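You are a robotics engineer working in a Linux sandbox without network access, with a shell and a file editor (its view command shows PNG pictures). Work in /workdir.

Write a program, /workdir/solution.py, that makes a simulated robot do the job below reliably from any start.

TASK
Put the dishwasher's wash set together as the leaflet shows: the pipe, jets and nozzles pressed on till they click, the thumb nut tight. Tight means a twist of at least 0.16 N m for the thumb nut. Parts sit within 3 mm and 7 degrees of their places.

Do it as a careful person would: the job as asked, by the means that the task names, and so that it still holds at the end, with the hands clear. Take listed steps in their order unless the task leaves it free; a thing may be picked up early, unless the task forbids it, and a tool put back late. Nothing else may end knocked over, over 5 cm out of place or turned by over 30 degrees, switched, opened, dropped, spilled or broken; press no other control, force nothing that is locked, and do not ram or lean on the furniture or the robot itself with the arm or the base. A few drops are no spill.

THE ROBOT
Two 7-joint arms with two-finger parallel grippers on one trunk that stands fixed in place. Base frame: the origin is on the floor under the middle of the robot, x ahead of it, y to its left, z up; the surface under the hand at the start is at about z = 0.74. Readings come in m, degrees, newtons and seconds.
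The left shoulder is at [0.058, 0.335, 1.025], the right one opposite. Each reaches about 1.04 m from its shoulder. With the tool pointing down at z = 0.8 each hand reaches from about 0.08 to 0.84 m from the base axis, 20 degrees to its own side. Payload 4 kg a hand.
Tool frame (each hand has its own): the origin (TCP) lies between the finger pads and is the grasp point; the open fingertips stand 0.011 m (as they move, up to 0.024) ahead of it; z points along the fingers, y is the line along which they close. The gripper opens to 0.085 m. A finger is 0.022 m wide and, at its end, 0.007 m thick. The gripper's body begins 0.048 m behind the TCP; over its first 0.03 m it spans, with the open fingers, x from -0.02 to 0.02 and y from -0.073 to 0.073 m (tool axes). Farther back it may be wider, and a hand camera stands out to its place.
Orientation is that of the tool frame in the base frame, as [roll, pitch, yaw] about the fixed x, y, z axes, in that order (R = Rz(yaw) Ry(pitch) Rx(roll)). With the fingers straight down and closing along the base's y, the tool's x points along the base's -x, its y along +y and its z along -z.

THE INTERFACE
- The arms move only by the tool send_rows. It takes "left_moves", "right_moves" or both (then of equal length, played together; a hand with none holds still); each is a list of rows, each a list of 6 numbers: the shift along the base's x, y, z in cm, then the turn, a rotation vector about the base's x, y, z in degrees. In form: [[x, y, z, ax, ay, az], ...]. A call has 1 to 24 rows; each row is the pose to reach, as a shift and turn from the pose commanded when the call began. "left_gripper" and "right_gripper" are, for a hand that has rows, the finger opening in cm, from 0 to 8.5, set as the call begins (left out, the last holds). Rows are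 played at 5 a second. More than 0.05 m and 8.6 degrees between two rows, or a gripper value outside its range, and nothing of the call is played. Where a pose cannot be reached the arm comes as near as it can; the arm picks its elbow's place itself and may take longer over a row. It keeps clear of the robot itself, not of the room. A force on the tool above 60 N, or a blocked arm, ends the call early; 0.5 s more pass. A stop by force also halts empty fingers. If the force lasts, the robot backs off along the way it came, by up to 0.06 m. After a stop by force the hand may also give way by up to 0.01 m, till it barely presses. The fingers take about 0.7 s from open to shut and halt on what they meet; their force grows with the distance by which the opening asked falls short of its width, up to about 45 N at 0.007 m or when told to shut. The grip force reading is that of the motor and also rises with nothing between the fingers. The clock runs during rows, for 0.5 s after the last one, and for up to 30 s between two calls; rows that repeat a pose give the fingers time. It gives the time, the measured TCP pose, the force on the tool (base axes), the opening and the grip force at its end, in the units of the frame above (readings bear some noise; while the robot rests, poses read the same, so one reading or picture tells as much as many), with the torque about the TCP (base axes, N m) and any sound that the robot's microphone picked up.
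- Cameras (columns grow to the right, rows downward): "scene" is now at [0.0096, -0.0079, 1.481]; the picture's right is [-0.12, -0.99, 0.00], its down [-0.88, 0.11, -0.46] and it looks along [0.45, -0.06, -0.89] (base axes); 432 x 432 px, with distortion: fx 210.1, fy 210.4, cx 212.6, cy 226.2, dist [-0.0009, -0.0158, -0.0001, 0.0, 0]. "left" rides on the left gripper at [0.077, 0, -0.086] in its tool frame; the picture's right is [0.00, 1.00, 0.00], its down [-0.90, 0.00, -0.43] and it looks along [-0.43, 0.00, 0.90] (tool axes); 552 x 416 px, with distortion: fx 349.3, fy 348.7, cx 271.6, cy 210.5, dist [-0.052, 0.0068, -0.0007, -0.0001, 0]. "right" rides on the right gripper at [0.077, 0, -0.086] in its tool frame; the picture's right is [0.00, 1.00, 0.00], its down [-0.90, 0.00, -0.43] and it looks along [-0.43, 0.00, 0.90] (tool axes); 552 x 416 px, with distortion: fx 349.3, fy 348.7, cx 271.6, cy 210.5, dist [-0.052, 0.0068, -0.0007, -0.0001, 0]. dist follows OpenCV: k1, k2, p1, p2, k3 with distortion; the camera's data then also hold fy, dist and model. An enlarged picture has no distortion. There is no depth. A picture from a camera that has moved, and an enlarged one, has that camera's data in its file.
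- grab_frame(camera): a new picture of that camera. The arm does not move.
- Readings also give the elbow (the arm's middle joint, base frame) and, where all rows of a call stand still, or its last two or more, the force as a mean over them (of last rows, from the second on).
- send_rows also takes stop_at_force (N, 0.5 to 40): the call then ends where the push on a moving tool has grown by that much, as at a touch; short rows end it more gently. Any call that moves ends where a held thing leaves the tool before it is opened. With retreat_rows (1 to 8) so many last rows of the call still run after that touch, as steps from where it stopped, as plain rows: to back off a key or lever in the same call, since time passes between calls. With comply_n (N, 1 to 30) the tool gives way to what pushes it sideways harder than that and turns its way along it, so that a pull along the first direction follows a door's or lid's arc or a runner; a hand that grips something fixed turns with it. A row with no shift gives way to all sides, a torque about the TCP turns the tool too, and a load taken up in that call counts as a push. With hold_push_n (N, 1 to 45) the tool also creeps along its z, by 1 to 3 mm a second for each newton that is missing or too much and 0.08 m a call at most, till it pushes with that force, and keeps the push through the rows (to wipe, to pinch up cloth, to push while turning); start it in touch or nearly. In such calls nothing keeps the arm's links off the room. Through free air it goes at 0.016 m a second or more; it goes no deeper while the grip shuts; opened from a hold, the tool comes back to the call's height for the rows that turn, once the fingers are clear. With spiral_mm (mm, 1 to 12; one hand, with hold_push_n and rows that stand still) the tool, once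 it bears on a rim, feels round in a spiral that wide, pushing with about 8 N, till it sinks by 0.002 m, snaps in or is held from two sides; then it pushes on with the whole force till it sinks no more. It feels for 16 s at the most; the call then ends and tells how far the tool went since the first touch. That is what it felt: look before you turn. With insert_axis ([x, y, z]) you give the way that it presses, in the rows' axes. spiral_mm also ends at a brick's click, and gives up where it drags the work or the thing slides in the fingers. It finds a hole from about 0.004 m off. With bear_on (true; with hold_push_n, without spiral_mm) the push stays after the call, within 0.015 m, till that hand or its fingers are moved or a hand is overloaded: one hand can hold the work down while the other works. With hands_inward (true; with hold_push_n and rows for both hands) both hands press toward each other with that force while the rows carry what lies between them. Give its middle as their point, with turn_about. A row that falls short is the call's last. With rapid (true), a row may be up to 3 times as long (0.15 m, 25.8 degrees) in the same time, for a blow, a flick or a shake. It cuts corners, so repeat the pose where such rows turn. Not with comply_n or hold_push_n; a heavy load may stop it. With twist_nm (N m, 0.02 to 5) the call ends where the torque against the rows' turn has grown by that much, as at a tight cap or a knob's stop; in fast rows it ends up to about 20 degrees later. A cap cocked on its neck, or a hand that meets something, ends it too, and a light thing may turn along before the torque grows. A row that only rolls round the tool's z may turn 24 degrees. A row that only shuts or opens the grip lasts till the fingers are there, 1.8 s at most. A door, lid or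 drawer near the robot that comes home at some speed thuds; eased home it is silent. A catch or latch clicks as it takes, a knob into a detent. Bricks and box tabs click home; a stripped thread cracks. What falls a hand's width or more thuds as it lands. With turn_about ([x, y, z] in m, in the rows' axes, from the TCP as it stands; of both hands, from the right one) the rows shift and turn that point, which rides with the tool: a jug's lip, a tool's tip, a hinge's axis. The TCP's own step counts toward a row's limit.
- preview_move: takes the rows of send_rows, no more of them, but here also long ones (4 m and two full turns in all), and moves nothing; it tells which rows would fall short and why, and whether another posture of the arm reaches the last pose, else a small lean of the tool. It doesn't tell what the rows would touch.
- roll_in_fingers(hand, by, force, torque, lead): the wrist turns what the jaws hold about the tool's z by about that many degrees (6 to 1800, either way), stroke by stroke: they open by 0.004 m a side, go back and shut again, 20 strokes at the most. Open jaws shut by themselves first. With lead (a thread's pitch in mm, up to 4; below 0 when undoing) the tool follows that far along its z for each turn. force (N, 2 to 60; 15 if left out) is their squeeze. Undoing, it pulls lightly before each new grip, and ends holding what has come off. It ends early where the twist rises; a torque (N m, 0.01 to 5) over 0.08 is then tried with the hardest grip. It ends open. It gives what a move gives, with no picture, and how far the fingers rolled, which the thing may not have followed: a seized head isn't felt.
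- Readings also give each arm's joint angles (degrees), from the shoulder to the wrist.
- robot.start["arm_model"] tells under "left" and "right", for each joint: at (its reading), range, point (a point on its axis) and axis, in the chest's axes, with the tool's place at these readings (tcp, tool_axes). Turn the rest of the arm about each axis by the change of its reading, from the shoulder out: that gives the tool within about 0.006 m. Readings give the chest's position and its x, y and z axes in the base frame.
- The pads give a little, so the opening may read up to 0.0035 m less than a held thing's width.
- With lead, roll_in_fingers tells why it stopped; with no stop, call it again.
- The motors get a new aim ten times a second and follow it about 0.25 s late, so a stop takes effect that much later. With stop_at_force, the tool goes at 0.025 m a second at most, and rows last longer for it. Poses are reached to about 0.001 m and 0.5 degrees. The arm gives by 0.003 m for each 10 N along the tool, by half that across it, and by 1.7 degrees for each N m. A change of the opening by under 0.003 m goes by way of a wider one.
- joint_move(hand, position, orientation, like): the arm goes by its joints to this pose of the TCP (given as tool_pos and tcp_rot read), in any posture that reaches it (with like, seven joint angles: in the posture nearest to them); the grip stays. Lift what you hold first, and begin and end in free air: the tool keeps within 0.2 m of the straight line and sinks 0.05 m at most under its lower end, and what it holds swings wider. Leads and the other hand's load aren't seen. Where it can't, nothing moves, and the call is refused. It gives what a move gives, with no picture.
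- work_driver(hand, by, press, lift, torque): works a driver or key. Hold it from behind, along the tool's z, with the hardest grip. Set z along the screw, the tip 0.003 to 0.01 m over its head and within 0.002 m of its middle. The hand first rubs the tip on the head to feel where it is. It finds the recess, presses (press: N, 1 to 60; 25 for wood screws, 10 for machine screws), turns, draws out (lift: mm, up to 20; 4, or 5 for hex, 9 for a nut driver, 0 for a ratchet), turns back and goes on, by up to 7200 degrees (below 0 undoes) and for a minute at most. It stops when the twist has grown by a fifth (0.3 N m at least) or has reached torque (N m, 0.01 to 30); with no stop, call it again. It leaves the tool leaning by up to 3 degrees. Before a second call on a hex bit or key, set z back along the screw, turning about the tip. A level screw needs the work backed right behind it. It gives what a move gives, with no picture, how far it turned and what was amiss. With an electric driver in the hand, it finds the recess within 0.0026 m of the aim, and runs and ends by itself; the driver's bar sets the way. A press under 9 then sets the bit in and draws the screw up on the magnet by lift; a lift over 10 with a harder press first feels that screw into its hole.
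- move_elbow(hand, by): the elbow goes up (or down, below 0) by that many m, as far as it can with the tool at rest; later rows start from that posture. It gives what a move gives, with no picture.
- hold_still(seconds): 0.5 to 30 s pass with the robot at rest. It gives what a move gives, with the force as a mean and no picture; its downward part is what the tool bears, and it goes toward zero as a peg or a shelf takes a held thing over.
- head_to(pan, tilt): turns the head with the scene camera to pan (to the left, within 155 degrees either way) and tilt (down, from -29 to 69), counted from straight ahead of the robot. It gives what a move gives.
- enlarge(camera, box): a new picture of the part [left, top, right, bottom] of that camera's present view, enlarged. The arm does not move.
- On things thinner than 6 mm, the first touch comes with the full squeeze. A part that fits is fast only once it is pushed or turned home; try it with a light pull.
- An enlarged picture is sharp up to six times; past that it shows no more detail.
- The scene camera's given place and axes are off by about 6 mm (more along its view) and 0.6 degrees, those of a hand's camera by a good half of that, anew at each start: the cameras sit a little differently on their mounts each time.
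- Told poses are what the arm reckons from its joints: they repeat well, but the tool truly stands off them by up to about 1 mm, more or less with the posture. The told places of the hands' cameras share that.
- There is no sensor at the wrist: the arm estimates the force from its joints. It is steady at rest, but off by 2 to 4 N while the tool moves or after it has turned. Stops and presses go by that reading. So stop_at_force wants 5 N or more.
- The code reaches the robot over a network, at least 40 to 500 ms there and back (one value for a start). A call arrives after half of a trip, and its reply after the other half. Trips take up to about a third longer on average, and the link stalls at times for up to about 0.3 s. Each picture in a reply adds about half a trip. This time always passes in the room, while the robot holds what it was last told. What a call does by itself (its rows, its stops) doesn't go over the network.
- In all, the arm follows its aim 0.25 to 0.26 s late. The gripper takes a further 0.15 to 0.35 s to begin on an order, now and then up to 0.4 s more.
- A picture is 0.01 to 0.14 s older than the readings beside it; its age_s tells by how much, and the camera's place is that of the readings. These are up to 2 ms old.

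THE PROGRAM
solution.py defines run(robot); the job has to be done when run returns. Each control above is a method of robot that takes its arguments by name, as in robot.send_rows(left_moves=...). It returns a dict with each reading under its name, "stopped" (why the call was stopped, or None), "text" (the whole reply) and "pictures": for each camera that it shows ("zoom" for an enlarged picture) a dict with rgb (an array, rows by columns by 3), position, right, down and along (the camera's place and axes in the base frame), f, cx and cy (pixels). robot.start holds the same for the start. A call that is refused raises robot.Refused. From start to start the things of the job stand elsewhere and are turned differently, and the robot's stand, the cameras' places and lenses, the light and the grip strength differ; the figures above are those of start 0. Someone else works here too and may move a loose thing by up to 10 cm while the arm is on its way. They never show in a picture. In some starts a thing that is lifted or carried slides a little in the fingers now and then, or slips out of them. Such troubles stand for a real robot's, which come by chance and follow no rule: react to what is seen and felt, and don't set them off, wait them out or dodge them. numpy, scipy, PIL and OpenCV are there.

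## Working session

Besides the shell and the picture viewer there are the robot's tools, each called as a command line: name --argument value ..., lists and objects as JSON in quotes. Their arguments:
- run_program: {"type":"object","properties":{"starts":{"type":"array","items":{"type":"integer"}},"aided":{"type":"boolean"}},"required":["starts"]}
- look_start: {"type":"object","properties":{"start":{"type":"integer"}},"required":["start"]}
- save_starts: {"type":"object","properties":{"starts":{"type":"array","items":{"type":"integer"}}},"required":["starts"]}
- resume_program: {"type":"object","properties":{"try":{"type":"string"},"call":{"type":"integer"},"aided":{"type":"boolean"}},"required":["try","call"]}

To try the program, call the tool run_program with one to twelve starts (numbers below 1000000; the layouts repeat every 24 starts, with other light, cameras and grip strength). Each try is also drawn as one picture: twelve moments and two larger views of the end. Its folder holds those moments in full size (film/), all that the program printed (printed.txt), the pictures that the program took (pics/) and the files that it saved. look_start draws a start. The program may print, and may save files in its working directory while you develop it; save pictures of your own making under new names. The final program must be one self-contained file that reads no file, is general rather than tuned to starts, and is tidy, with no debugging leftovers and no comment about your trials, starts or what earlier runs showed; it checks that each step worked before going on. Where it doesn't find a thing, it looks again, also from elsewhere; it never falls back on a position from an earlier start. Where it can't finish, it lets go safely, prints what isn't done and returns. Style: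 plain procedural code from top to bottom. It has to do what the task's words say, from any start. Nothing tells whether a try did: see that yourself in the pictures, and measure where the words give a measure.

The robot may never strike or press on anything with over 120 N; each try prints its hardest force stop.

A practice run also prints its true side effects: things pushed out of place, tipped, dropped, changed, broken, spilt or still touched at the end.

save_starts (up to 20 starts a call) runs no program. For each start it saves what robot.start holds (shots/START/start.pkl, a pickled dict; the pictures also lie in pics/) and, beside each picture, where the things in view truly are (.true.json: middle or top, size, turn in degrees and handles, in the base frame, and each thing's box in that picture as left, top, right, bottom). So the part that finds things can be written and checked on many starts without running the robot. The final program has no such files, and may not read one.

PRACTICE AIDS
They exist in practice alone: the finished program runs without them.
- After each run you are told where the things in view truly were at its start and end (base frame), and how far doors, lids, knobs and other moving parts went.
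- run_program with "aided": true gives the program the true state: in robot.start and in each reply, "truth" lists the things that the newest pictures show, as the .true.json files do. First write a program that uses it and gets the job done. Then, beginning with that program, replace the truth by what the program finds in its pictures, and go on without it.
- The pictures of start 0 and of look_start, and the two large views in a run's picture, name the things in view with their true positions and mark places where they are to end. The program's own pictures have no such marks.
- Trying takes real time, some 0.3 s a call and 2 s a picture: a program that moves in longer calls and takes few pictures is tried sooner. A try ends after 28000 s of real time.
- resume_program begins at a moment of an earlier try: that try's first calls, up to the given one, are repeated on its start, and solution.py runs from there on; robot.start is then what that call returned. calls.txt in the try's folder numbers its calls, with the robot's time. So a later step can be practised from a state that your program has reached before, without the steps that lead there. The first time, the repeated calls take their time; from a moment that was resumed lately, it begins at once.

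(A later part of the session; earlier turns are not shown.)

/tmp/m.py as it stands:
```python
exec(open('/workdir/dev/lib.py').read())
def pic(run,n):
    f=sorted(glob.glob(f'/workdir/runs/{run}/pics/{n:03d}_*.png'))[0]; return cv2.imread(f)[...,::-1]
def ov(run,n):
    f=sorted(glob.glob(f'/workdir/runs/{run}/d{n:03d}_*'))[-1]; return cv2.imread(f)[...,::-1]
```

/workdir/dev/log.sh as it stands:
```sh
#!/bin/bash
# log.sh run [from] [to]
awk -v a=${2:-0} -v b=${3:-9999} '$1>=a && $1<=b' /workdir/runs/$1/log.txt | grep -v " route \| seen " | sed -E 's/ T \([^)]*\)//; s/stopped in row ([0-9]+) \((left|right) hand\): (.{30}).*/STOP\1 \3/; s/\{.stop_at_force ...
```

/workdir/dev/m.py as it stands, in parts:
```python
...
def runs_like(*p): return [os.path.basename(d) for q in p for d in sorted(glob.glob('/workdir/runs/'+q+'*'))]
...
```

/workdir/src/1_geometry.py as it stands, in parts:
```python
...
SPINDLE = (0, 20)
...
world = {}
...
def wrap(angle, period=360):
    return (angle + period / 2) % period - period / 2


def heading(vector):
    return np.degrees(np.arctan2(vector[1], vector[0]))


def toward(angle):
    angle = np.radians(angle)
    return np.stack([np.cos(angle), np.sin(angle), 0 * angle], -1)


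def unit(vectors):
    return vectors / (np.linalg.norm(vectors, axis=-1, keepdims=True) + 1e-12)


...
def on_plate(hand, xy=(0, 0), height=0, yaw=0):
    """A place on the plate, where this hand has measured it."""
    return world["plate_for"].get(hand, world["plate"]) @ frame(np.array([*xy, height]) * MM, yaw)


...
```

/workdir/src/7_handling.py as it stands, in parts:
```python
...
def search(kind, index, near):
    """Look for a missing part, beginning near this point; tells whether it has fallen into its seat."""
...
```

```bash
cd /workdir && grep -n "=====" runs/044_start112/log.txt | tail -8; bash dev/log.sh 044_start112 232 328 | cut -c1-150 | grep -E "pushed|stud|held|plan|=====|seated|INSP|STOP"
```

```text
187:184 401 ===== ('nozzle', 0)
200:198 428 ===== ('nozzle', 1)
213:212 451 ===== ('nozzle', 2)
236:236 491 ===== ('nozzle', 3)
313:327 682 ===== ('nut', 0)
326:340 704 ===== tighten
390:430 929 ===== straighten
404:441 950 ===== end
232 487    >  f15 [346.0 -47.1 948.2 y-2 t0] F (-0.4 0.1 2.5) gap 13.7 heard: snap STOP4 the force on the tool changed 
232 487 pushed (-0.0667 0.995 -9.8) drop 0 snap
236 491 seated nozzle <0.1 0.1 0.5 y0.0 t0.0> 0.833
236 491 ===== ('nozzle', 3)
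236 491 plan right seat 0.105 0.014 [547.0 -587.8 767.9 y-75 t0] [558.2 -117.5 957.9 y-18 t0] 0 
244 508 held nozzle (-1.27 -0.183 -27.2) 0.674 0.513
248 521 plan right seat 0.1 0.014 [547.0 -587.8 767.9 y-75 t0] [558.2 -117.5 957.9 y-18 t0] 0 
258 540 INSPECTED nozzle <542.5 -603.6 747.9 y-118.4 t90.0> 0.969
258 540 plan right relay 2.48 0.0142 [550.8 -588.4 768.8 y62 t-30] [477.0 -659.5 763.8 y60 t60] 0 
269 574 plan right seat 0.118 0.014 [485.4 -644.9 767.7 y75 t0] [558.2 -117.5 957.9 y147 t0] 0 
277 590 held nozzle (0.566 0.0524 0.315) -0.335 1
278 590 stud 96 <-0.8 1.1 0.0 y-0.0 t0.0> 0.865
279 594    >  f13 [559.9 -115.7 955.2 y147 t-0] F (-0.1 1.2 2.6) gap 13.7 STOP4 the force on the tool changed 
279 594 pushed (1.06 0.919 -2.39) drop 0 None
282 596 held nozzle (-0.481 -0.18 1.27) -1.44 1
283 596 stud 96 <-1.2 -6.6 0.0 y-0.0 t0.0> 0.885
284 601    >  f14 [557.2 -121.5 951.9 y147 t-2] F (1.3 0.2 5.7) gap 13.7 STOP4 the force on the tool changed 
284 601 pushed (1.81 0.828 -4.41) drop 0 None
287 603 held nozzle (-0.019 0.206 1.96) -4.59 0.985
288 603 stud 96 <-0.7 3.9 0.0 y0.0 t0.0> 0.875
289 608    >  f15 [557.5 -116.6 947.3 y147 t-7] F (1.7 -0.6 6.3) gap 13.7 STOP4 the force on the tool changed 
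289 608 pushed (2.69 0.731 -6.91) drop 0 None
292 610 held nozzle (1.81 -0.01 3.99) -10.1 1
296 624 plan right seat 0.181 0.014 [485.4 -644.9 767.7 y45 t0] [557.6 -119.1 957.9 y146 t0] 0 
304 639 held nozzle (0.18 0.0449 -0.0156) -0.592 1
305 639 stud 96 <-0.3 3.9 0.0 y-0.0 t0.0> 0.906
306 643    >  f13 [559.9 -114.9 954.4 y146 t-1] F (0.2 0.1 2.9) gap 13.7 STOP4 the force on the tool changed 
306 643 pushed (0.681 0.392 -3.61) drop 0 None
309 646 held nozzle (1.41 0.119 2.01) -11.2 0.985
313 659 plan right seat 0.215 0.014 [485.4 -644.9 767.7 y30 t0] [558.9 -115.3 957.9 y148 t0] 0 
321 674 held nozzle (0.696 0.0476 0.466) -0.419 1
322 674 stud 96 <-1.0 4.5 0.0 y-0.0 t0.0> 0.938
323 678    >  f13 [561.1 -110.2 947.4 y148 t-1] F (-0.7 1 3.9) gap 13.7 heard: snap STOP4 the force on the tool changed 
323 678 pushed (0.828 0.849 -9.63) drop 0 snap
327 682 seated nozzle <-0.2 -1.2 0.9 y-0.8 t0.0> 0.677
327 682 ===== ('nut', 0)
327 682 plan right seat 0.404 0.029 [529.9 -347.6 769.6 y105 t0] [451.7 -82.7 971.6 y147 t0] 0 
```

```bash
cd /workdir && for r in 113 108; do echo $r; awk '/=====.*nozzle., 2/{p=1} /=====.*nut/{p=0} p' runs/044_start$r/log.txt | grep -E "pushed|stud|held|plan|=====|seated|INSP|stopped in" | sed -E 's/ T \([^)]*\)//; s/stopped in row ([0-9]+) \((left|right) hand\): (.{30}).*/STOP\1/' | cut -c1-150; done
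```

```text
113
207 395 ===== ('nozzle', 2)
207 395 plan left seat 0.448 0.014 [430.8 24.7 767.0 y15 t0] [394.6 332.9 957.0 y50 t0] 0 
215 411 held nozzle (0.217 -0.0412 -0.539) -0.539 1
216 411 stud 96 <0.3 -0.7 0.0 y-0.0 t0.0> 0.979
217 415 pushed (0.0546 0.105 -20.1) drop 0 None
220 418 held nozzle (0.442 -0.0071 0.65) 0.247 1
221 418 stud 96 <0.5 14.0 0.0 y-0.0 t0.0> 0
225 424 held nozzle (0.208 -0.0049 0.289) 0.129 1
226 424 stud 96 <0.2 -0.3 0.0 y0.0 t0.0> 1
227 428    >  {'stop_at_force': 15} [429.0 322.7 954.7 y50 t0] F (0.3 -0.9 5.1) gap 14 STOP4
227 428 pushed (1.08 -0.449 -1.9) drop 0 None
230 430 held nozzle (0.0412 -0.0262 0.111) 0.0903 1
231 430 stud 96 <0.5 4.5 0.0 y0.0 t0.0> 0.979
232 434    >  {'stop_at_force': 16} [425.5 322.9 947.9 y50 t1] F (-1.1 1.4 6.4) gap 14 heard: snap STOP4
232 434 pushed (2.3 0.412 -8.58) drop 0 snap
236 438 seated nozzle <0.1 -0.4 -0.3 y0.0 t0.0> 1
236 438 ===== ('nozzle', 3)
236 438 plan left seat 0.102 0.014 [470.2 -31.0 767.0 y15 t0] [460.2 544.9 957.0 y81 t0] 0 
244 456 held nozzle (0.431 -0.0481 -0.362) -0.651 1
245 456 stud 96 <0.4 -0.1 0.0 y0.0 t0.0> 0.948
246 460    >  {'stop_at_force': 13} [461.0 547.6 955.5 y81 t-1] F (1.2 0.5 2.7) gap 13.6 STOP4
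246 460 pushed (0.571 1.42 -1.76) drop 0 None
249 463 held nozzle (-1.18 0.024 -1.68) 0.0561 1
250 463 stud 96 <-0.3 -5.6 0.0 y0.0 t0.0> 0.896
251 466 pushed (1.29 -1.3 -13) drop 0 snap
255 470 seated nozzle <0.1 -0.5 -1.8 y-0.4 t0.0> 1
108
216 506 ===== ('nozzle', 2)
216 506 plan right seat 0.135 0.014 [593.8 -459.0 767.9 y-45 t0] [576.7 -44.9 957.9 y-7 t0] 0 
224 526 held nozzle (0.221 0.032 0.43) 0.237 0.985
225 526 stud 96 <0.6 1.0 0.0 y0.0 t0.0> 0.99
226 530    >  {'stop_at_force': 13} [576.0 -43.1 956.8 y-7 t1] F (0.1 1 3.7) gap 14 STOP4
226 530 pushed (0.398 0.817 -0.167) drop 0 None
229 534 held nozzle (-0.215 0.13 -0.416) -1.68 1
230 534 stud 96 <1.4 -2.1 0.0 y-0.0 t0.0> 1
231 539    >  {'stop_at_force': 14} [577.3 -45.2 949.8 y-7 t-1] F (0.1 1.8 3) gap 14 heard: snap STOP4
231 539 pushed (-0.266 0.981 -7.59) drop 0 snap
235 544 seated nozzle <0.3 0.1 -2.0 y0.0 t0.0> 0.958
235 544 ===== ('nozzle', 3)
235 544 plan right seat 1.93 0.014 [791.8 -478.6 769.7 y-45 t36] [791.3 -14.2 959.7 y8 t36] 0 
243 563 held nozzle (0.178 -0.0555 -2.58) 0.182 1
244 563 stud 96 <1.1 1.3 0.0 y0.0 t0.0> 0.917
245 568 pushed (-0.845 1.52 -10.4) drop 0 snap
249 573 seated nozzle <1.5 0.8 -0.3 y0.4 t0.0> 0.833
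```

```bash
cd /workdir && cat > dev/pushes2.py <<'E'
exec(open('/workdir/dev/m.py').read())
for run in runs_like(*sys.argv[1:]):
    if not glob.glob(f'runs/{run}/state*'): continue
    w=pickle.load(open(sorted(glob.glob(f'runs/{run}/state*'))[-1],'rb'));world.update(w);sp=on_plate(None,SPINDLE)[:2,3]*1000
    step='';out=[]
    for l in open(f'runs/{run}/log.txt'):
        if '=====' in l: step=l.split('=====')[1];n=0
        if 'nozzle' not in step or int(step.strip()[-2])<2: continue
        if m:=re.search(r' stud \d+ <(\S+) (\S+) .*> (\S+)',l): sx,q=float(m[1]),float(m[3])
        if m:=re.search(r' held nozzle \((\S+) (\S+) (\S+)\) (\S+)',l): hx=float(m[1]);hl=float(m[4])
        if m:=re.search(r"force': (1[3-9]|2[01])\} \[(\S+) (\S+) (\S+) y(\S+) t(\S+)\]",l): f,x,y,z,yaw,tilt=map(float,m.groups())
        if (m:=re.search(r'pushed \((\S+) (\S+) (\S+)\)',l)):
            e=np.array([float(m[1]),float(m[2])]);r=unit(np.array([x,y])-sp);t=np.array([-r[1],r[0]]);c=toward(yaw)[:2]
            idx=int(step.strip()[-2])
            if n==0: print(run[:3],run[9:],idx,'OK  ' if 'snap' in l else 'MISS','cam %4.0f tilt %3.0f | stud rad %5.1f | e rad %5.1f tan %5.1f z %5.1f | hx %4.1f lean %4.1f q %.2f'%(wrap(yaw-heading(r)),tilt,sx*(1 if idx%2 else -1),e@r,e@t,float(m[3]),hx,hl,q))
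            n+=1
E
python dev/pushes2.py 025 028 037 044 > /tmp/p.txt; for b in 025 028 037 044; do echo $b $(grep -c "^$b.*OK" /tmp/p.txt) $(grep -c "^$b.*MISS" /tmp/p.txt); done; sort -k6 -n /tmp/p.txt
```

```text
025 14 10
028 5 7
037 13 1
044 7 5
025 72 2 OK   cam -180 tilt  -1 | stud rad  -1.3 | e rad   1.1 tan  -0.4 z  -8.1 | hx -0.6 lean -0.6 q 1.00
025 77 3 OK   cam -180 tilt   0 | stud rad  -0.4 | e rad  -0.1 tan  -0.8 z  -6.9 | hx  0.2 lean -0.3 q 1.00
025 79 2 MISS cam -180 tilt  -0 | stud rad   0.3 | e rad  -0.3 tan  -0.5 z  -0.5 | hx  0.7 lean -0.3 q 0.98
025 74 2 OK   cam -179 tilt   1 | stud rad  -0.6 | e rad  -0.6 tan  -1.4 z  -5.6 | hx  1.4 lean  0.7 q 1.00
028 96 2 OK   cam -179 tilt   1 | stud rad  -0.6 | e rad  -0.1 tan  -1.4 z  -7.5 | hx  0.4 lean  0.1 q 0.99
044 112 2 MISS cam -179 tilt  -0 | stud rad  -1.7 | e rad   0.1 tan  -0.6 z -20.2 | hx  0.1 lean -0.2 q 0.99
025 83 2 OK   cam -165 tilt  -1 | stud rad  -0.8 | e rad   0.4 tan  -1.1 z  -7.1 | hx  0.3 lean -0.4 q 0.97
037 105 2 OK   cam -165 tilt   0 | stud rad  -0.3 | e rad  -0.7 tan  -0.9 z  -6.5 | hx  0.1 lean -0.1 q 1.00
025 73 2 OK   cam -164 tilt  -1 | stud rad  -0.0 | e rad   0.4 tan  -1.1 z  -7.7 | hx -0.2 lean -0.9 q 0.98
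025 78 2 OK   cam -164 tilt   0 | stud rad  -1.2 | e rad  -0.2 tan  -0.8 z  -6.6 | hx  0.8 lean  0.0 q 1.00
025 81 2 MISS cam -164 tilt   1 | stud rad  -1.2 | e rad  -0.6 tan  -1.6 z   0.0 | hx  0.3 lean -0.1 q 1.00
028 97 2 OK   cam -164 tilt  -2 | stud rad  -1.2 | e rad   1.4 tan  -0.9 z  -9.8 | hx -0.9 lean -1.1 q 0.93
037 101 3 OK   cam -164 tilt   0 | stud rad   0.6 | e rad  -1.1 tan  -1.5 z  -7.4 | hx  0.8 lean -0.2 q 1.00
037 107 2 OK   cam -164 tilt  -1 | stud rad  -0.7 | e rad   0.1 tan  -1.8 z  -8.2 | hx -1.0 lean -1.1 q 0.98
044 109 2 OK   cam -164 tilt   1 | stud rad  -1.2 | e rad   0.1 tan  -1.3 z  -7.3 | hx  0.5 lean -0.2 q 1.00
044 110 3 OK   cam -164 tilt   1 | stud rad  -0.6 | e rad  -0.7 tan  -0.2 z  -6.1 | hx  0.0 lean  0.2 q 1.00
028 98 2 OK   cam -163 tilt   1 | stud rad  -0.1 | e rad  -0.6 tan  -1.1 z -11.0 | hx  1.1 lean  0.2 q 0.99
037 102 2 OK   cam -163 tilt  -1 | stud rad  -0.2 | e rad  -0.2 tan  -1.4 z  -7.2 | hx -0.0 lean -0.8 q 1.00
025 82 3 MISS cam -149 tilt -10 | stud rad  -0.2 | e rad  -0.4 tan  -0.3 z  -0.2 | hx  0.9 lean -0.2 q 1.00
025 75 3 MISS cam  -16 tilt  36 | stud rad   0.9 | e rad   0.1 tan   0.0 z  -4.6 | hx -0.1 lean -0.0 q 0.81
025 79 3 MISS cam  -16 tilt   1 | stud rad   0.4 | e rad   1.3 tan   0.7 z  -2.0 | hx  0.6 lean  0.4 q 1.00
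028 99 3 MISS cam  -16 tilt  38 | stud rad   0.5 | e rad   1.6 tan  -2.7 z  -6.2 | hx -0.0 lean  0.1 q 0.90
025 74 3 OK   cam  -15 tilt  -1 | stud rad   0.8 | e rad  -0.9 tan   1.4 z -10.9 | hx -0.8 lean -1.2 q 1.00
025 80 3 MISS cam  -15 tilt  20 | stud rad  -0.2 | e rad   0.7 tan  -1.0 z  -0.7 | hx  0.1 lean -0.5 q 0.74
037 104 3 OK   cam  -15 tilt  28 | stud rad   0.5 | e rad  -0.5 tan  -0.1 z  -6.8 | hx -0.1 lean -0.4 q 0.98
037 106 3 OK   cam  -15 tilt  -1 | stud rad   0.1 | e rad  -0.3 tan  -0.7 z  -8.0 | hx  0.2 lean -0.6 q 0.93
028 99 2 OK   cam  -14 tilt -10 | stud rad   0.1 | e rad   0.6 tan  -2.3 z  -6.8 | hx  0.2 lean -0.3 q 0.89
025 73 3 OK   cam   -1 tilt  -1 | stud rad   0.7 | e rad  -0.1 tan   1.6 z  -7.6 | hx  0.0 lean -0.6 q 0.97
025 78 3 OK   cam   -1 tilt  20 | stud rad   0.8 | e rad  -0.5 tan   0.7 z  -9.1 | hx -0.2 lean -0.8 q 0.86
025 83 3 MISS cam   -1 tilt  -0 | stud rad   1.0 | e rad   0.3 tan   2.1 z  -1.0 | hx  0.0 lean -0.5 q 0.97
028 96 3 OK   cam   -1 tilt   1 | stud rad   1.5 | e rad   0.1 tan   0.9 z  -6.8 | hx  0.7 lean  0.1 q 1.00
028 97 3 MISS cam   -1 tilt  -1 | stud rad   0.9 | e rad   0.9 tan   1.2 z  -6.8 | hx  0.1 lean -0.6 q 0.93
028 98 3 MISS cam   -1 tilt   1 | stud rad   0.7 | e rad   0.3 tan   0.1 z -15.0 | hx  1.1 lean  0.7 q 1.00
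037 100 3 OK   cam   -1 tilt  -0 | stud rad   0.7 | e rad  -0.5 tan   1.2 z  -6.5 | hx  0.4 lean -0.2 q 1.00
037 101 2 OK   cam   -1 tilt  -0 | stud rad   0.4 | e rad  -0.3 tan   0.9 z  -7.6 | hx  0.3 lean -0.4 q 1.00
037 106 2 OK   cam   -1 tilt -12 | stud rad   1.0 | e rad  -1.3 tan   1.1 z  -7.7 | hx -0.3 lean -1.3 q 0.98
037 107 3 OK   cam   -1 tilt  -1 | stud rad   0.5 | e rad  -0.6 tan   1.5 z  -8.3 | hx -0.4 lean -0.7 q 0.95
044 108 3 OK   cam   -1 tilt  37 | stud rad   1.1 | e rad  -0.6 tan   1.6 z -10.4 | hx  0.2 lean  0.2 q 0.92
044 111 3 OK   cam   -1 tilt  11 | stud rad   0.8 | e rad  -0.7 tan   1.6 z  -7.2 | hx  0.2 lean -0.2 q 1.00
025 72 3 MISS cam   -0 tilt   0 | stud rad   1.3 | e rad   0.6 tan   0.5 z  -3.6 | hx  0.3 lean -0.0 q 1.00
025 77 2 OK   cam   -0 tilt  -1 | stud rad   1.3 | e rad   0.0 tan   1.4 z  -6.8 | hx  0.5 lean -0.3 q 1.00
028 76 3 MISS cam    0 tilt   0 | stud rad   1.0 | e rad   2.5 tan   0.2 z  -9.4 | hx -0.9 lean -1.3 q 0.99
037 102 3 OK   cam   -0 tilt  19 | stud rad   0.5 | e rad  -0.3 tan   0.5 z  -8.8 | hx -0.4 lean -0.9 q 0.98
044 113 3 MISS cam    0 tilt  -1 | stud rad   0.4 | e rad   1.5 tan  -0.3 z  -1.8 | hx  0.4 lean -0.7 q 0.95
025 80 2 OK   cam    1 tilt  -2 | stud rad   0.1 | e rad  -0.3 tan  -0.7 z  -7.8 | hx -1.4 lean -1.1 q 0.97
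044 109 3 OK   cam   14 tilt  20 | stud rad   1.1 | e rad  -0.5 tan   1.3 z  -7.8 | hx  0.1 lean -0.4 q 0.79
044 110 2 OK   cam   15 tilt  28 | stud rad   0.7 | e rad  -0.6 tan   0.4 z  -7.1 | hx -0.6 lean -0.4 q 0.80
025 76 3 OK   cam   30 tilt  20 | stud rad   0.7 | e rad  -0.1 tan   0.4 z  -8.9 | hx -0.5 lean -0.8 q 0.79
025 81 3 MISS cam   31 tilt  19 | stud rad   1.5 | e rad  -0.1 tan   0.0 z -20.5 | hx -0.1 lean -1.1 q 0.92
025 82 2 OK   cam  149 tilt  -0 | stud rad  -0.9 | e rad   0.5 tan   0.5 z  -6.2 | hx  0.8 lean -0.2 q 0.91
028 79 3 MISS cam  149 tilt  -1 | stud rad  -0.1 | e rad  -0.1 tan  -0.1 z -12.6 | hx -0.1 lean -1.1 q 0.92
028 76 2 MISS cam  163 tilt   0 | stud rad   0.1 | e rad  -1.7 tan   4.2 z  -2.9 | hx -0.4 lean -0.4 q 1.00
025 75 2 MISS cam  164 tilt  10 | stud rad  -0.7 | e rad  -0.7 tan   0.7 z  -1.4 | hx  0.1 lean -0.3 q 1.00
025 76 2 OK   cam  164 tilt  -0 | stud rad  -0.8 | e rad   1.0 tan   1.3 z  -7.7 | hx  0.9 lean -0.4 q 0.99
028 79 2 MISS cam  164 tilt  -0 | stud rad  -0.9 | e rad  -4.2 tan  -0.1 z  -5.3 | hx  0.1 lean -1.0 q 0.99
037 100 2 OK   cam  164 tilt   1 | stud rad  -0.6 | e rad  -1.2 tan   1.3 z  -5.8 | hx  1.4 lean  0.2 q 0.99
044 112 3 MISS cam  164 tilt  -0 | stud rad  -0.8 | e rad   0.7 tan   1.2 z  -2.4 | hx  0.6 lean -0.3 q 0.86
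044 113 2 MISS cam  165 tilt  -0 | stud rad  -0.3 | e rad  -0.1 tan   0.0 z -20.1 | hx  0.2 lean -0.5 q 0.98
044 108 2 MISS cam  166 tilt   1 | stud rad  -0.6 | e rad  -0.5 tan  -0.8 z  -0.2 | hx  0.2 lean  0.2 q 0.99
037 104 2 MISS cam  180 tilt   1 | stud rad  -1.3 | e rad  -0.5 tan  -0.9 z  -0.1 | hx  0.6 lean  0.3 q 0.99
037 105 3 OK   cam  180 tilt -21 | stud rad  -0.5 | e rad  -0.8 tan   1.8 z  -6.3 | hx  0.4 lean  0.2 q 0.53
044 111 2 OK   cam  180 tilt   1 | stud rad  -0.1 | e rad  -1.9 tan  -1.1 z  -5.5 | hx  1.2 lean  0.5 q 0.98
```

```bash
cd /workdir && sed -i "s/int(step.strip()\[-2\])<2: continue/(int(step.strip()[-2])<2)!=bool(os.environ.get('INNER')): continue/" dev/pushes2.py && INNER=1 python dev/pushes2.py 025 028 037 044 > /tmp/q.txt; for b in 025 028 037 044; do echo $b $(grep -c "^$b.*OK" /tmp/q.txt) $(grep -c "^$b.*MISS" /tmp/q.txt); done; sort -k6 -n /tmp/q.txt | awk 'NR%3==0 || /MISS/'; cat dev/x_res.py; cat src/9_debug.py | head -70
```

```text
025 20 4
028 9 3
037 14 0
044 12 0
037 107 0 OK   cam -165 tilt  -1 | stud rad  -0.2 | e rad  -0.6 tan  -0.6 z  -2.8 | hx  0.4 lean -0.5 q 0.99
025 74 0 OK   cam -164 tilt -10 | stud rad  -0.6 | e rad   0.4 tan  -0.5 z  -2.8 | hx  0.4 lean -0.5 q 0.99
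028 98 0 MISS cam -164 tilt -10 | stud rad  -0.8 | e rad  -1.4 tan  -0.7 z  -0.5 | hx  0.9 lean -0.3 q 0.99
044 109 0 OK   cam -163 tilt   0 | stud rad  -0.8 | e rad  -1.1 tan  -0.5 z  -2.4 | hx  1.0 lean  0.0 q 1.00
028 96 1 OK   cam  -17 tilt   0 | stud rad   1.3 | e rad   0.0 tan   0.9 z  -2.5 | hx  0.3 lean -0.0 q 1.00
025 79 1 MISS cam  -16 tilt  -1 | stud rad   0.5 | e rad   1.9 tan   0.5 z  -3.5 | hx -0.6 lean -1.2 q 0.98
028 79 1 MISS cam  -16 tilt  -2 | stud rad   0.3 | e rad   0.7 tan   0.8 z  -1.6 | hx -0.6 lean -1.1 q 0.99
044 111 1 OK   cam  -15 tilt  -0 | stud rad   0.6 | e rad  -0.2 tan   1.2 z  -2.2 | hx  0.7 lean -0.0 q 1.00
037 106 1 OK   cam  -14 tilt   0 | stud rad  -0.1 | e rad   0.2 tan  -0.8 z  -0.6 | hx  0.8 lean -0.2 q 0.91
025 74 1 OK   cam   -1 tilt   0 | stud rad   1.2 | e rad  -0.0 tan   1.1 z  -2.4 | hx  0.4 lean -0.1 q 1.00
025 80 0 MISS cam   -1 tilt -20 | stud rad  -0.1 | e rad   0.7 tan   1.0 z   2.7 | hx  1.5 lean  0.2 q 0.82
044 109 1 OK   cam    1 tilt   1 | stud rad   2.0 | e rad  -0.1 tan   0.4 z  -2.1 | hx  1.0 lean  0.4 q 1.00
037 102 1 OK   cam   13 tilt  10 | stud rad   0.6 | e rad  -0.1 tan   0.5 z  -2.4 | hx  0.1 lean -0.3 q 1.00
028 97 1 MISS cam   14 tilt  -1 | stud rad   0.5 | e rad   0.1 tan   1.3 z  -1.0 | hx -0.5 lean -0.7 q 0.95
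037 105 1 OK   cam   14 tilt  20 | stud rad  -0.2 | e rad  -0.2 tan   0.8 z  -2.5 | hx -0.5 lean -0.6 q 0.85
044 110 0 OK   cam   15 tilt  19 | stud rad   0.6 | e rad  -0.7 tan   0.1 z  -3.7 | hx -0.6 lean -0.7 q 0.92
025 75 1 MISS cam   33 tilt  37 | stud rad   1.3 | e rad  -0.1 tan   0.4 z  -1.9 | hx -0.1 lean  0.1 q 0.79
028 76 0 OK   cam  163 tilt   0 | stud rad  -0.9 | e rad   0.8 tan   2.1 z  -3.1 | hx -0.1 lean -0.5 q 0.99
028 99 0 OK   cam  164 tilt   9 | stud rad   0.0 | e rad   1.1 tan   0.9 z  -4.5 | hx -0.7 lean -1.2 q 1.00
028 96 0 OK   cam  165 tilt -19 | stud rad  -1.6 | e rad  -0.6 tan  -0.7 z  -2.2 | hx  1.8 lean  0.3 q 0.97
025 75 0 MISS cam  166 tilt  10 | stud rad  -0.6 | e rad  -0.8 tan  -0.1 z   3.0 | hx  0.2 lean -0.3 q 1.00
025 78 0 OK   cam  166 tilt   0 | stud rad  -1.3 | e rad  -0.0 tan  -0.5 z  -1.9 | hx  0.9 lean  0.2 q 0.99
025 81 0 OK   cam  179 tilt  -0 | stud rad  -0.9 | e rad   0.1 tan  -1.0 z  -3.2 | hx -0.2 lean -0.3 q 0.99
def run(robot):
    resume(robot)
    world["aim"] = {hand: tool_now(hand) for hand in SIDE}
    world["parked"].clear()
    for kind, index in [s for s in STEPS if s not in world["done"]][:1]:
        shut = [h for h in SIDE if reading(h, "finger_gap") < 0.003]
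        dbg_state((kind, index))
        if shut:
            world["things"] = [t for t in world["things"] if t["seated"] or t["kind"] != kind]
            world["parked"].add(other_hand(shut[0]))
            search(kind, index, tool_now(shut[0])[:3, 3])
        ok = mount(kind, index); print(kind, index, ok)
    dbg_state("end")
# ---- development only
import pickle, time, os, traceback
DBG = dict(n=0, k=0, out=".", quiet=False, notes=[], log=None)
def fmt(v):
    if isinstance(v, np.ndarray) and v.shape == (4, 4):
        return "<%.1f %.1f %.1f y%.1f t%.1f>" % (*(v[:3, 3] * 1000), heading(v[:, 0]), np.degrees(np.arccos(np.clip(v[2, 2], -1, 1))))
    if isinstance(v, np.ndarray) and v.shape == (5,):
        return "[%.1f %.1f %.1f y%.0f t%.0f]" % (*(v[:3] * 1000), wrap(v[3]), v[4])
    if isinstance(v, np.ndarray) and v.ndim: return "(" + " ".join(fmt(x) for x in v) + ")"
    if isinstance(v, (float, np.floating, np.ndarray)): return "%.3g" % round(float(v), 4)
    return str(v)
def dbg(*a):
    if not DBG["quiet"]:
        with open(DBG["out"] + "/log.txt", "a") as f: print("%d %.0f" % (DBG["n"], world["reading"]["t"]), *map(fmt, a), file=f)
def dbg_call(name, arguments, reply):
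    DBG["n"] += 1
    if DBG["log"] is None: DBG["log"] = open("calls.pkl", "wb"); pickle.dump(world["robot"].start, DBG["log"])
    if DBG["log"]:
        r = dict(reply); r["pictures"] = {k: dict(p, rgb=cv2.imencode(".png", p["rgb"])[1].tobytes()) for k, p in (reply.get("pictures") or {}).items()}
        pickle.dump((name, arguments, r), DBG["log"]); DBG["log"].flush()
    if "left_tool_pos" in reply:
        known = ('tool_pos', 'tcp_rot', 'wrist_force', 'torque', 'finger_gap', 'finger_force', 'joint angles', 'elbow', 'chest position', 'chest axes', 'head pan, tilt', 'mean force')
        extra = [l[:110] for l in reply["text"].split("\n") if l and not l.split(":")[0].endswith(known) and not l.startswith("t:") and "joints allow" not in l and "mean force" not in l]
        opts = {k: v for k, v in arguments.items() if not k.endswith(("moves", "gripper"))}
        h = arguments.get("hand") or ("left" if "left_moves" in arguments else "right")
        if extra or opts:
            dbg("   >", name if name != "send_rows" else "", opts, pose_of(tool_now(h)), "F", reading(h, "wrist_force"), "T", reading(h, "torque"), "gap", reading(h, "finger_gap") * 1000, *extra)
def dbg_save(im, tag):
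    DBG["k"] += 1
    if not DBG["quiet"]: cv2.imwrite("%s/d%03d_%03d_%s.jpg" % (DBG["out"], DBG["n"], DBG["k"], tag), im[..., ::-1], [1, 88])
def dbg_dots(im, uv, col):
    for u, v in uv:
        if abs(u) < 5e3 and abs(v) < 5e3: cv2.circle(im, (int(u * 16), int(v * 16)), 14, col, -1, cv2.LINE_AA, 4)
def dbg_fit(views, segs, ok):
    i = 0
    tag = [f.name for f in traceback.extract_stack() if f.name not in ("dbg_fit", "fit_edges", "fit_place", "<listcomp>", "<genexpr>")][-1]
    for v, s in zip(views, segs):
        im = v["rgb"].copy(); k = ok[i:i + len(s)]; i += len(s)
        dbg_dots(im, s[k, 0], (0, 255, 255)); dbg_dots(im, s[~k, 0], (255, 0, 255)); dbg_save(im, tag)
def dbg_note(kind, score, place):
    if place is not None: DBG["notes"].append("%s %.2f (%.0f %.0f)" % (kind, score, *(place[:2, 3] * 1000)))
def dbg_things(view):
    dbg("seen", view["camera"], "; ".join(DBG["notes"])); DBG["notes"] = []
    im = (view["rgb"] * (.6 + .4 * open_sight(view)[..., None])).astype(np.uint8)
    for t in world["things"]:
        for s in solids_of([t]):
            s = s[(s - view["frame"][:3, 3]) @ view["frame"][:3, 2] > 0.02]
            if len(s) > 2: cv2.polylines(im, [cv2.convexHull(np.clip(project(view, s), -9999, 9999).round().astype(np.int32))], True, (255, 0, 255), 1)
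        u = project(view, t["place"][:3, 3])
        if abs(u).max() < 3000: cv2.putText(im, t["kind"], (int(u[0]) + 12, int(u[1])), 0, .4, (255, 255, 255), 1)
    dbg_save(im, "things")
def dbg_state(tag):
    dbg("=====", tag)
    if DBG["log"]: pickle.dump({k: v for k, v in world.items() if k not in ("robot", "reading")}, open("state%03d.pkl" % DBG["n"], "wb"))
def resume(robot):
    import base64
    import zlib
    state, pictures = pickle.loads(zlib.decompress(base64.b64decode(STATE)))
    robot.start["pictures"] = pictures
    begin(robot)
    world.update(state)
    if isinstance(world["table"], tuple): world["table"] = world["table"][0]
```

```bash
cd /workdir && cp -r src data/src_ctx_e && cat dev/ed.py && awk 'length>120 && !/#dbg$/ {print FILENAME":"FNR": "length}' src/[1-8]*.py | wc -l;  awk 'length>120 && !/#dbg$/ {print FILENAME":"FNR": "$0}' src/[1-8]*.py | cut -c5-
```

```text
import glob
def rep(old,new,count=1):
    hits=[p for p in sorted(glob.glob('/workdir/src/*.py')) if old in open(p).read()]
    n=sum(open(p).read().count(old) for p in hits)
    assert n>=1 and (count is None or n==count),(n,old[:80])
    for p in hits:
        s=open(p).read().replace(old,new);open(p,'w').write(s)
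def setfn(name,code):
    import re
    for p in sorted(glob.glob('/workdir/src/*.py')):
        s=open(p).read();m=re.search(r'^def %s\(.*?(?=^\S|\Z)'%name,s,re.S|re.M)
        if m:
            open(p,'w').write(s[:m.start()]+(code.strip('\n')+'\n\n\n' if code.strip() else '')+s[m.end():]);return
    assert 0,name
39
1_geometry.py:292:     world["things"].append(dict(kind=kind, place=place, seated=seated, score=min(score, SURE) + inspected, inspected=inspected))
2_pictures.py:48:                           centre=np.array([lens["cx"], lens["cy"]]) - 0.5, robot=list(moved(tool, corners(hand_boxes(gap)[:11])))))
2_pictures.py:60:         maps = cv2.initUndistortRectifyMap(lens, np.array(picture["dist"], float), None, ideal, rgb.shape[1::-1], cv2.CV_32F)
2_pictures.py:99:     values = np.concatenate([cv2.remap(image, grid[i:i + 30000], None, cv2.INTER_LINEAR) for i in range(0, len(grid), 30000)])
2_pictures.py:289:     x, quality = fit_edges([view], lambda x: [project(view, moved(guess @ nudge(x[:3], x[3:]), outline))], freedom, windows)
3_finding.py:30:         inside, outside = (rectangle_outline(*(TABLE_HALF / MM + side * (6 + 40 * size)), 0, 20)[:, 0] for side in (-1, 1))
3_finding.py:32:         score, place = best_match(view, field, inside, [outside], spots, heading(place[:, 0]) + size * np.arange(-78, 79, 3))
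3_finding.py:53:     mosaic = dict(whole, f=zoom * whole["f"], centre=zoom * (whole["centre"] - low), size=tuple(map(int, zoom * (high - low))))
3_finding.py:77:         return np.array([sample(field, project(view, spots[:, None] + moved(frame(yaw=yaw), probes[::stride]))) @ weights[::stride]
3_finding.py:99:     outsides = [rectangle_outline(175, 105, 0, 20)[:, 0], np.vstack([circle_outline(11, 0, hole, 6) for hole in HOLES])[:, 0]]
3_finding.py:127:     rails = [np.vstack([between((end * 28, side * (near + out), top), (end * (length - 12), side * (far + out), top), 10)
3_finding.py:132:     return best_match(view, field, np.vstack([rails[0], hub]), [np.vstack([rails[1], beyond])], spots, np.arange(0, 180, 2))
3_finding.py:159:             blank_out(sight, view, solids_of([dict(kind=kind, place=place)] if score > 0.7 else of_kind(kind, False)), 0.003)
3_finding.py:161:     on_table = blank_out(np.ones_like(sight), view, [np.vstack([table_spots(0.02, -0.02) + [0, 0, z] for z in (0, 0.07)])]) < sight
3_finding.py:186:         if not thing["seated"] and sample(masks["table"] * sight, project(view, np.vstack(solids_of([thing])))).mean() > 0.75:
3_finding.py:232:     alike = [thing for thing in world["things"] if colours.get(thing["kind"]) == colours.get(kind) or thing["kind"] == "leaflet"]
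3_finding.py:334:     outlines = [in_sight(view, part_outline(view, kind, place), place, seated_above(middle[2] + 0.01)) for view in views]
4_motion.py:6:     axes = [side * np.cos(tilt) + up * np.sin(tilt), toward(poses[..., 3] - 90), side * np.sin(tilt) - up * np.cos(tilt)]
4_motion.py:41:     near = local[((local > boxes[:, 0].min(0) - AMPLE_ROOM) & (local < boxes[:, 1].max(0) + AMPLE_ROOM)).all(1)].T[:, None]
4_motion.py:55:         room = [box_distance(points, tool, boxes), box_distance(points, frame(wrist, heading(elbow - wrist), slope), forearm),
4_motion.py:74:     options[hand + "_moves"] = [np.append(100 * (tool - start)[:3, 3], turn_between(start, tool)).tolist() for tool in tools]
4_motion.py:116:     return send(hand, [pose_of(about_spindle(hand, by * share, -sink * share) @ world["aim"][hand]) for share in shares], **options)
5_survey.py:46:         return [project(corrected(view, x[4:]), moved(plate @ frame(x[:3], x[3]), outline)) for view, outline in zip(views, outlines)]
6_planning.py:31:     ways = [(0, 2.2 * np.interp(abs(x), [26, length], [near, far]), x, top - 10, 0) for x in (-135, -95, -35, 35, 95, 135)]
6_planning.py:44:                 contacts += [(abs(tilt) / 40 + 30 * abs(shift), width, tool_frame([0, 0, waist.mean() + shift, 0, tilt + side * lean]))
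6_planning.py:111:     efforts = np.maximum(strain(hand, poses), strain(hand, np.array([withdrawn(pose, site, site["rise"]) for pose in poses])))
6_planning.py:122:             drop = next((z for z in site["drops"] if clearance(hand, [raised(pose, z)], gap, site["points"]) > 0.003), None)
6_planning.py:124:                 room = clearance(hand, [withdrawn(pose, site, way) for way in np.linspace(drop, site["rise"], 4)], gap, site["points"])
6_planning.py:148:                     cost = base + pick_cost + put_cost + (abs(pick_roll - wrist_roll(hand)) + abs(put_roll - pick_roll)) / 600
6_planning.py:173:             if over_table(moved(place, corners(column)), 0.005).all() and box_distance(points, place, column) == AMPLE_ROOM:
6_planning.py:310:             if strain(plan["hand"], way).max() < 1 and clearance(plan["hand"], way, plan["width"] + FINGER_PLAY, points).min() > 0.003:
7_handling.py:16:     return [points[points[:, 2] > height] for points in solids_of([thing for thing in world["things"] if thing["seated"]])]
7_handling.py:105:     seen, _ = fit_place(view, np.vstack(outline), [place @ frame(yaw=yaw) for yaw in np.arange(-90, 90, 0.3)], [0, 0, 0, 0, 0, 1])
7_handling.py:142:         note_swing(hand, CARRIER.get(kind, kind), place[:, 0] if kind in ARMS else (place - on_plate(hand, SPINDLE))[:, 3])
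7_handling.py:162:     hand = max(ways, key=lambda hand: ways[hand][0] - 0.12 * (hand in world["parked"]) + 0.1 * (hand in world["plate_for"]))
7_handling.py:213:         if at_seat and count < 3 and sits_well(view["camera"], kind, index, measure_seated(view["camera"], kind, index)):
7_handling.py:357:     rising = [nudge(tool[:3, 3] + (0, 0, HOVER * min(1, 2 * share)), max(0, 2 * share - 1) * turn_between(tool, upright))
7_handling.py:434:         hand = min(world["plate_for"], key=lambda hand: np.linalg.norm(SHOULDER[hand] - world["plate"][:3, 3]) + 0.1 * (hand in world["parked"]))
8_job.py:5:     world.update(robot=robot, reading=robot.start, things=[], done=[], setbacks=[], parked=set(), plate_for={}, swing=dict(ARMS),
```

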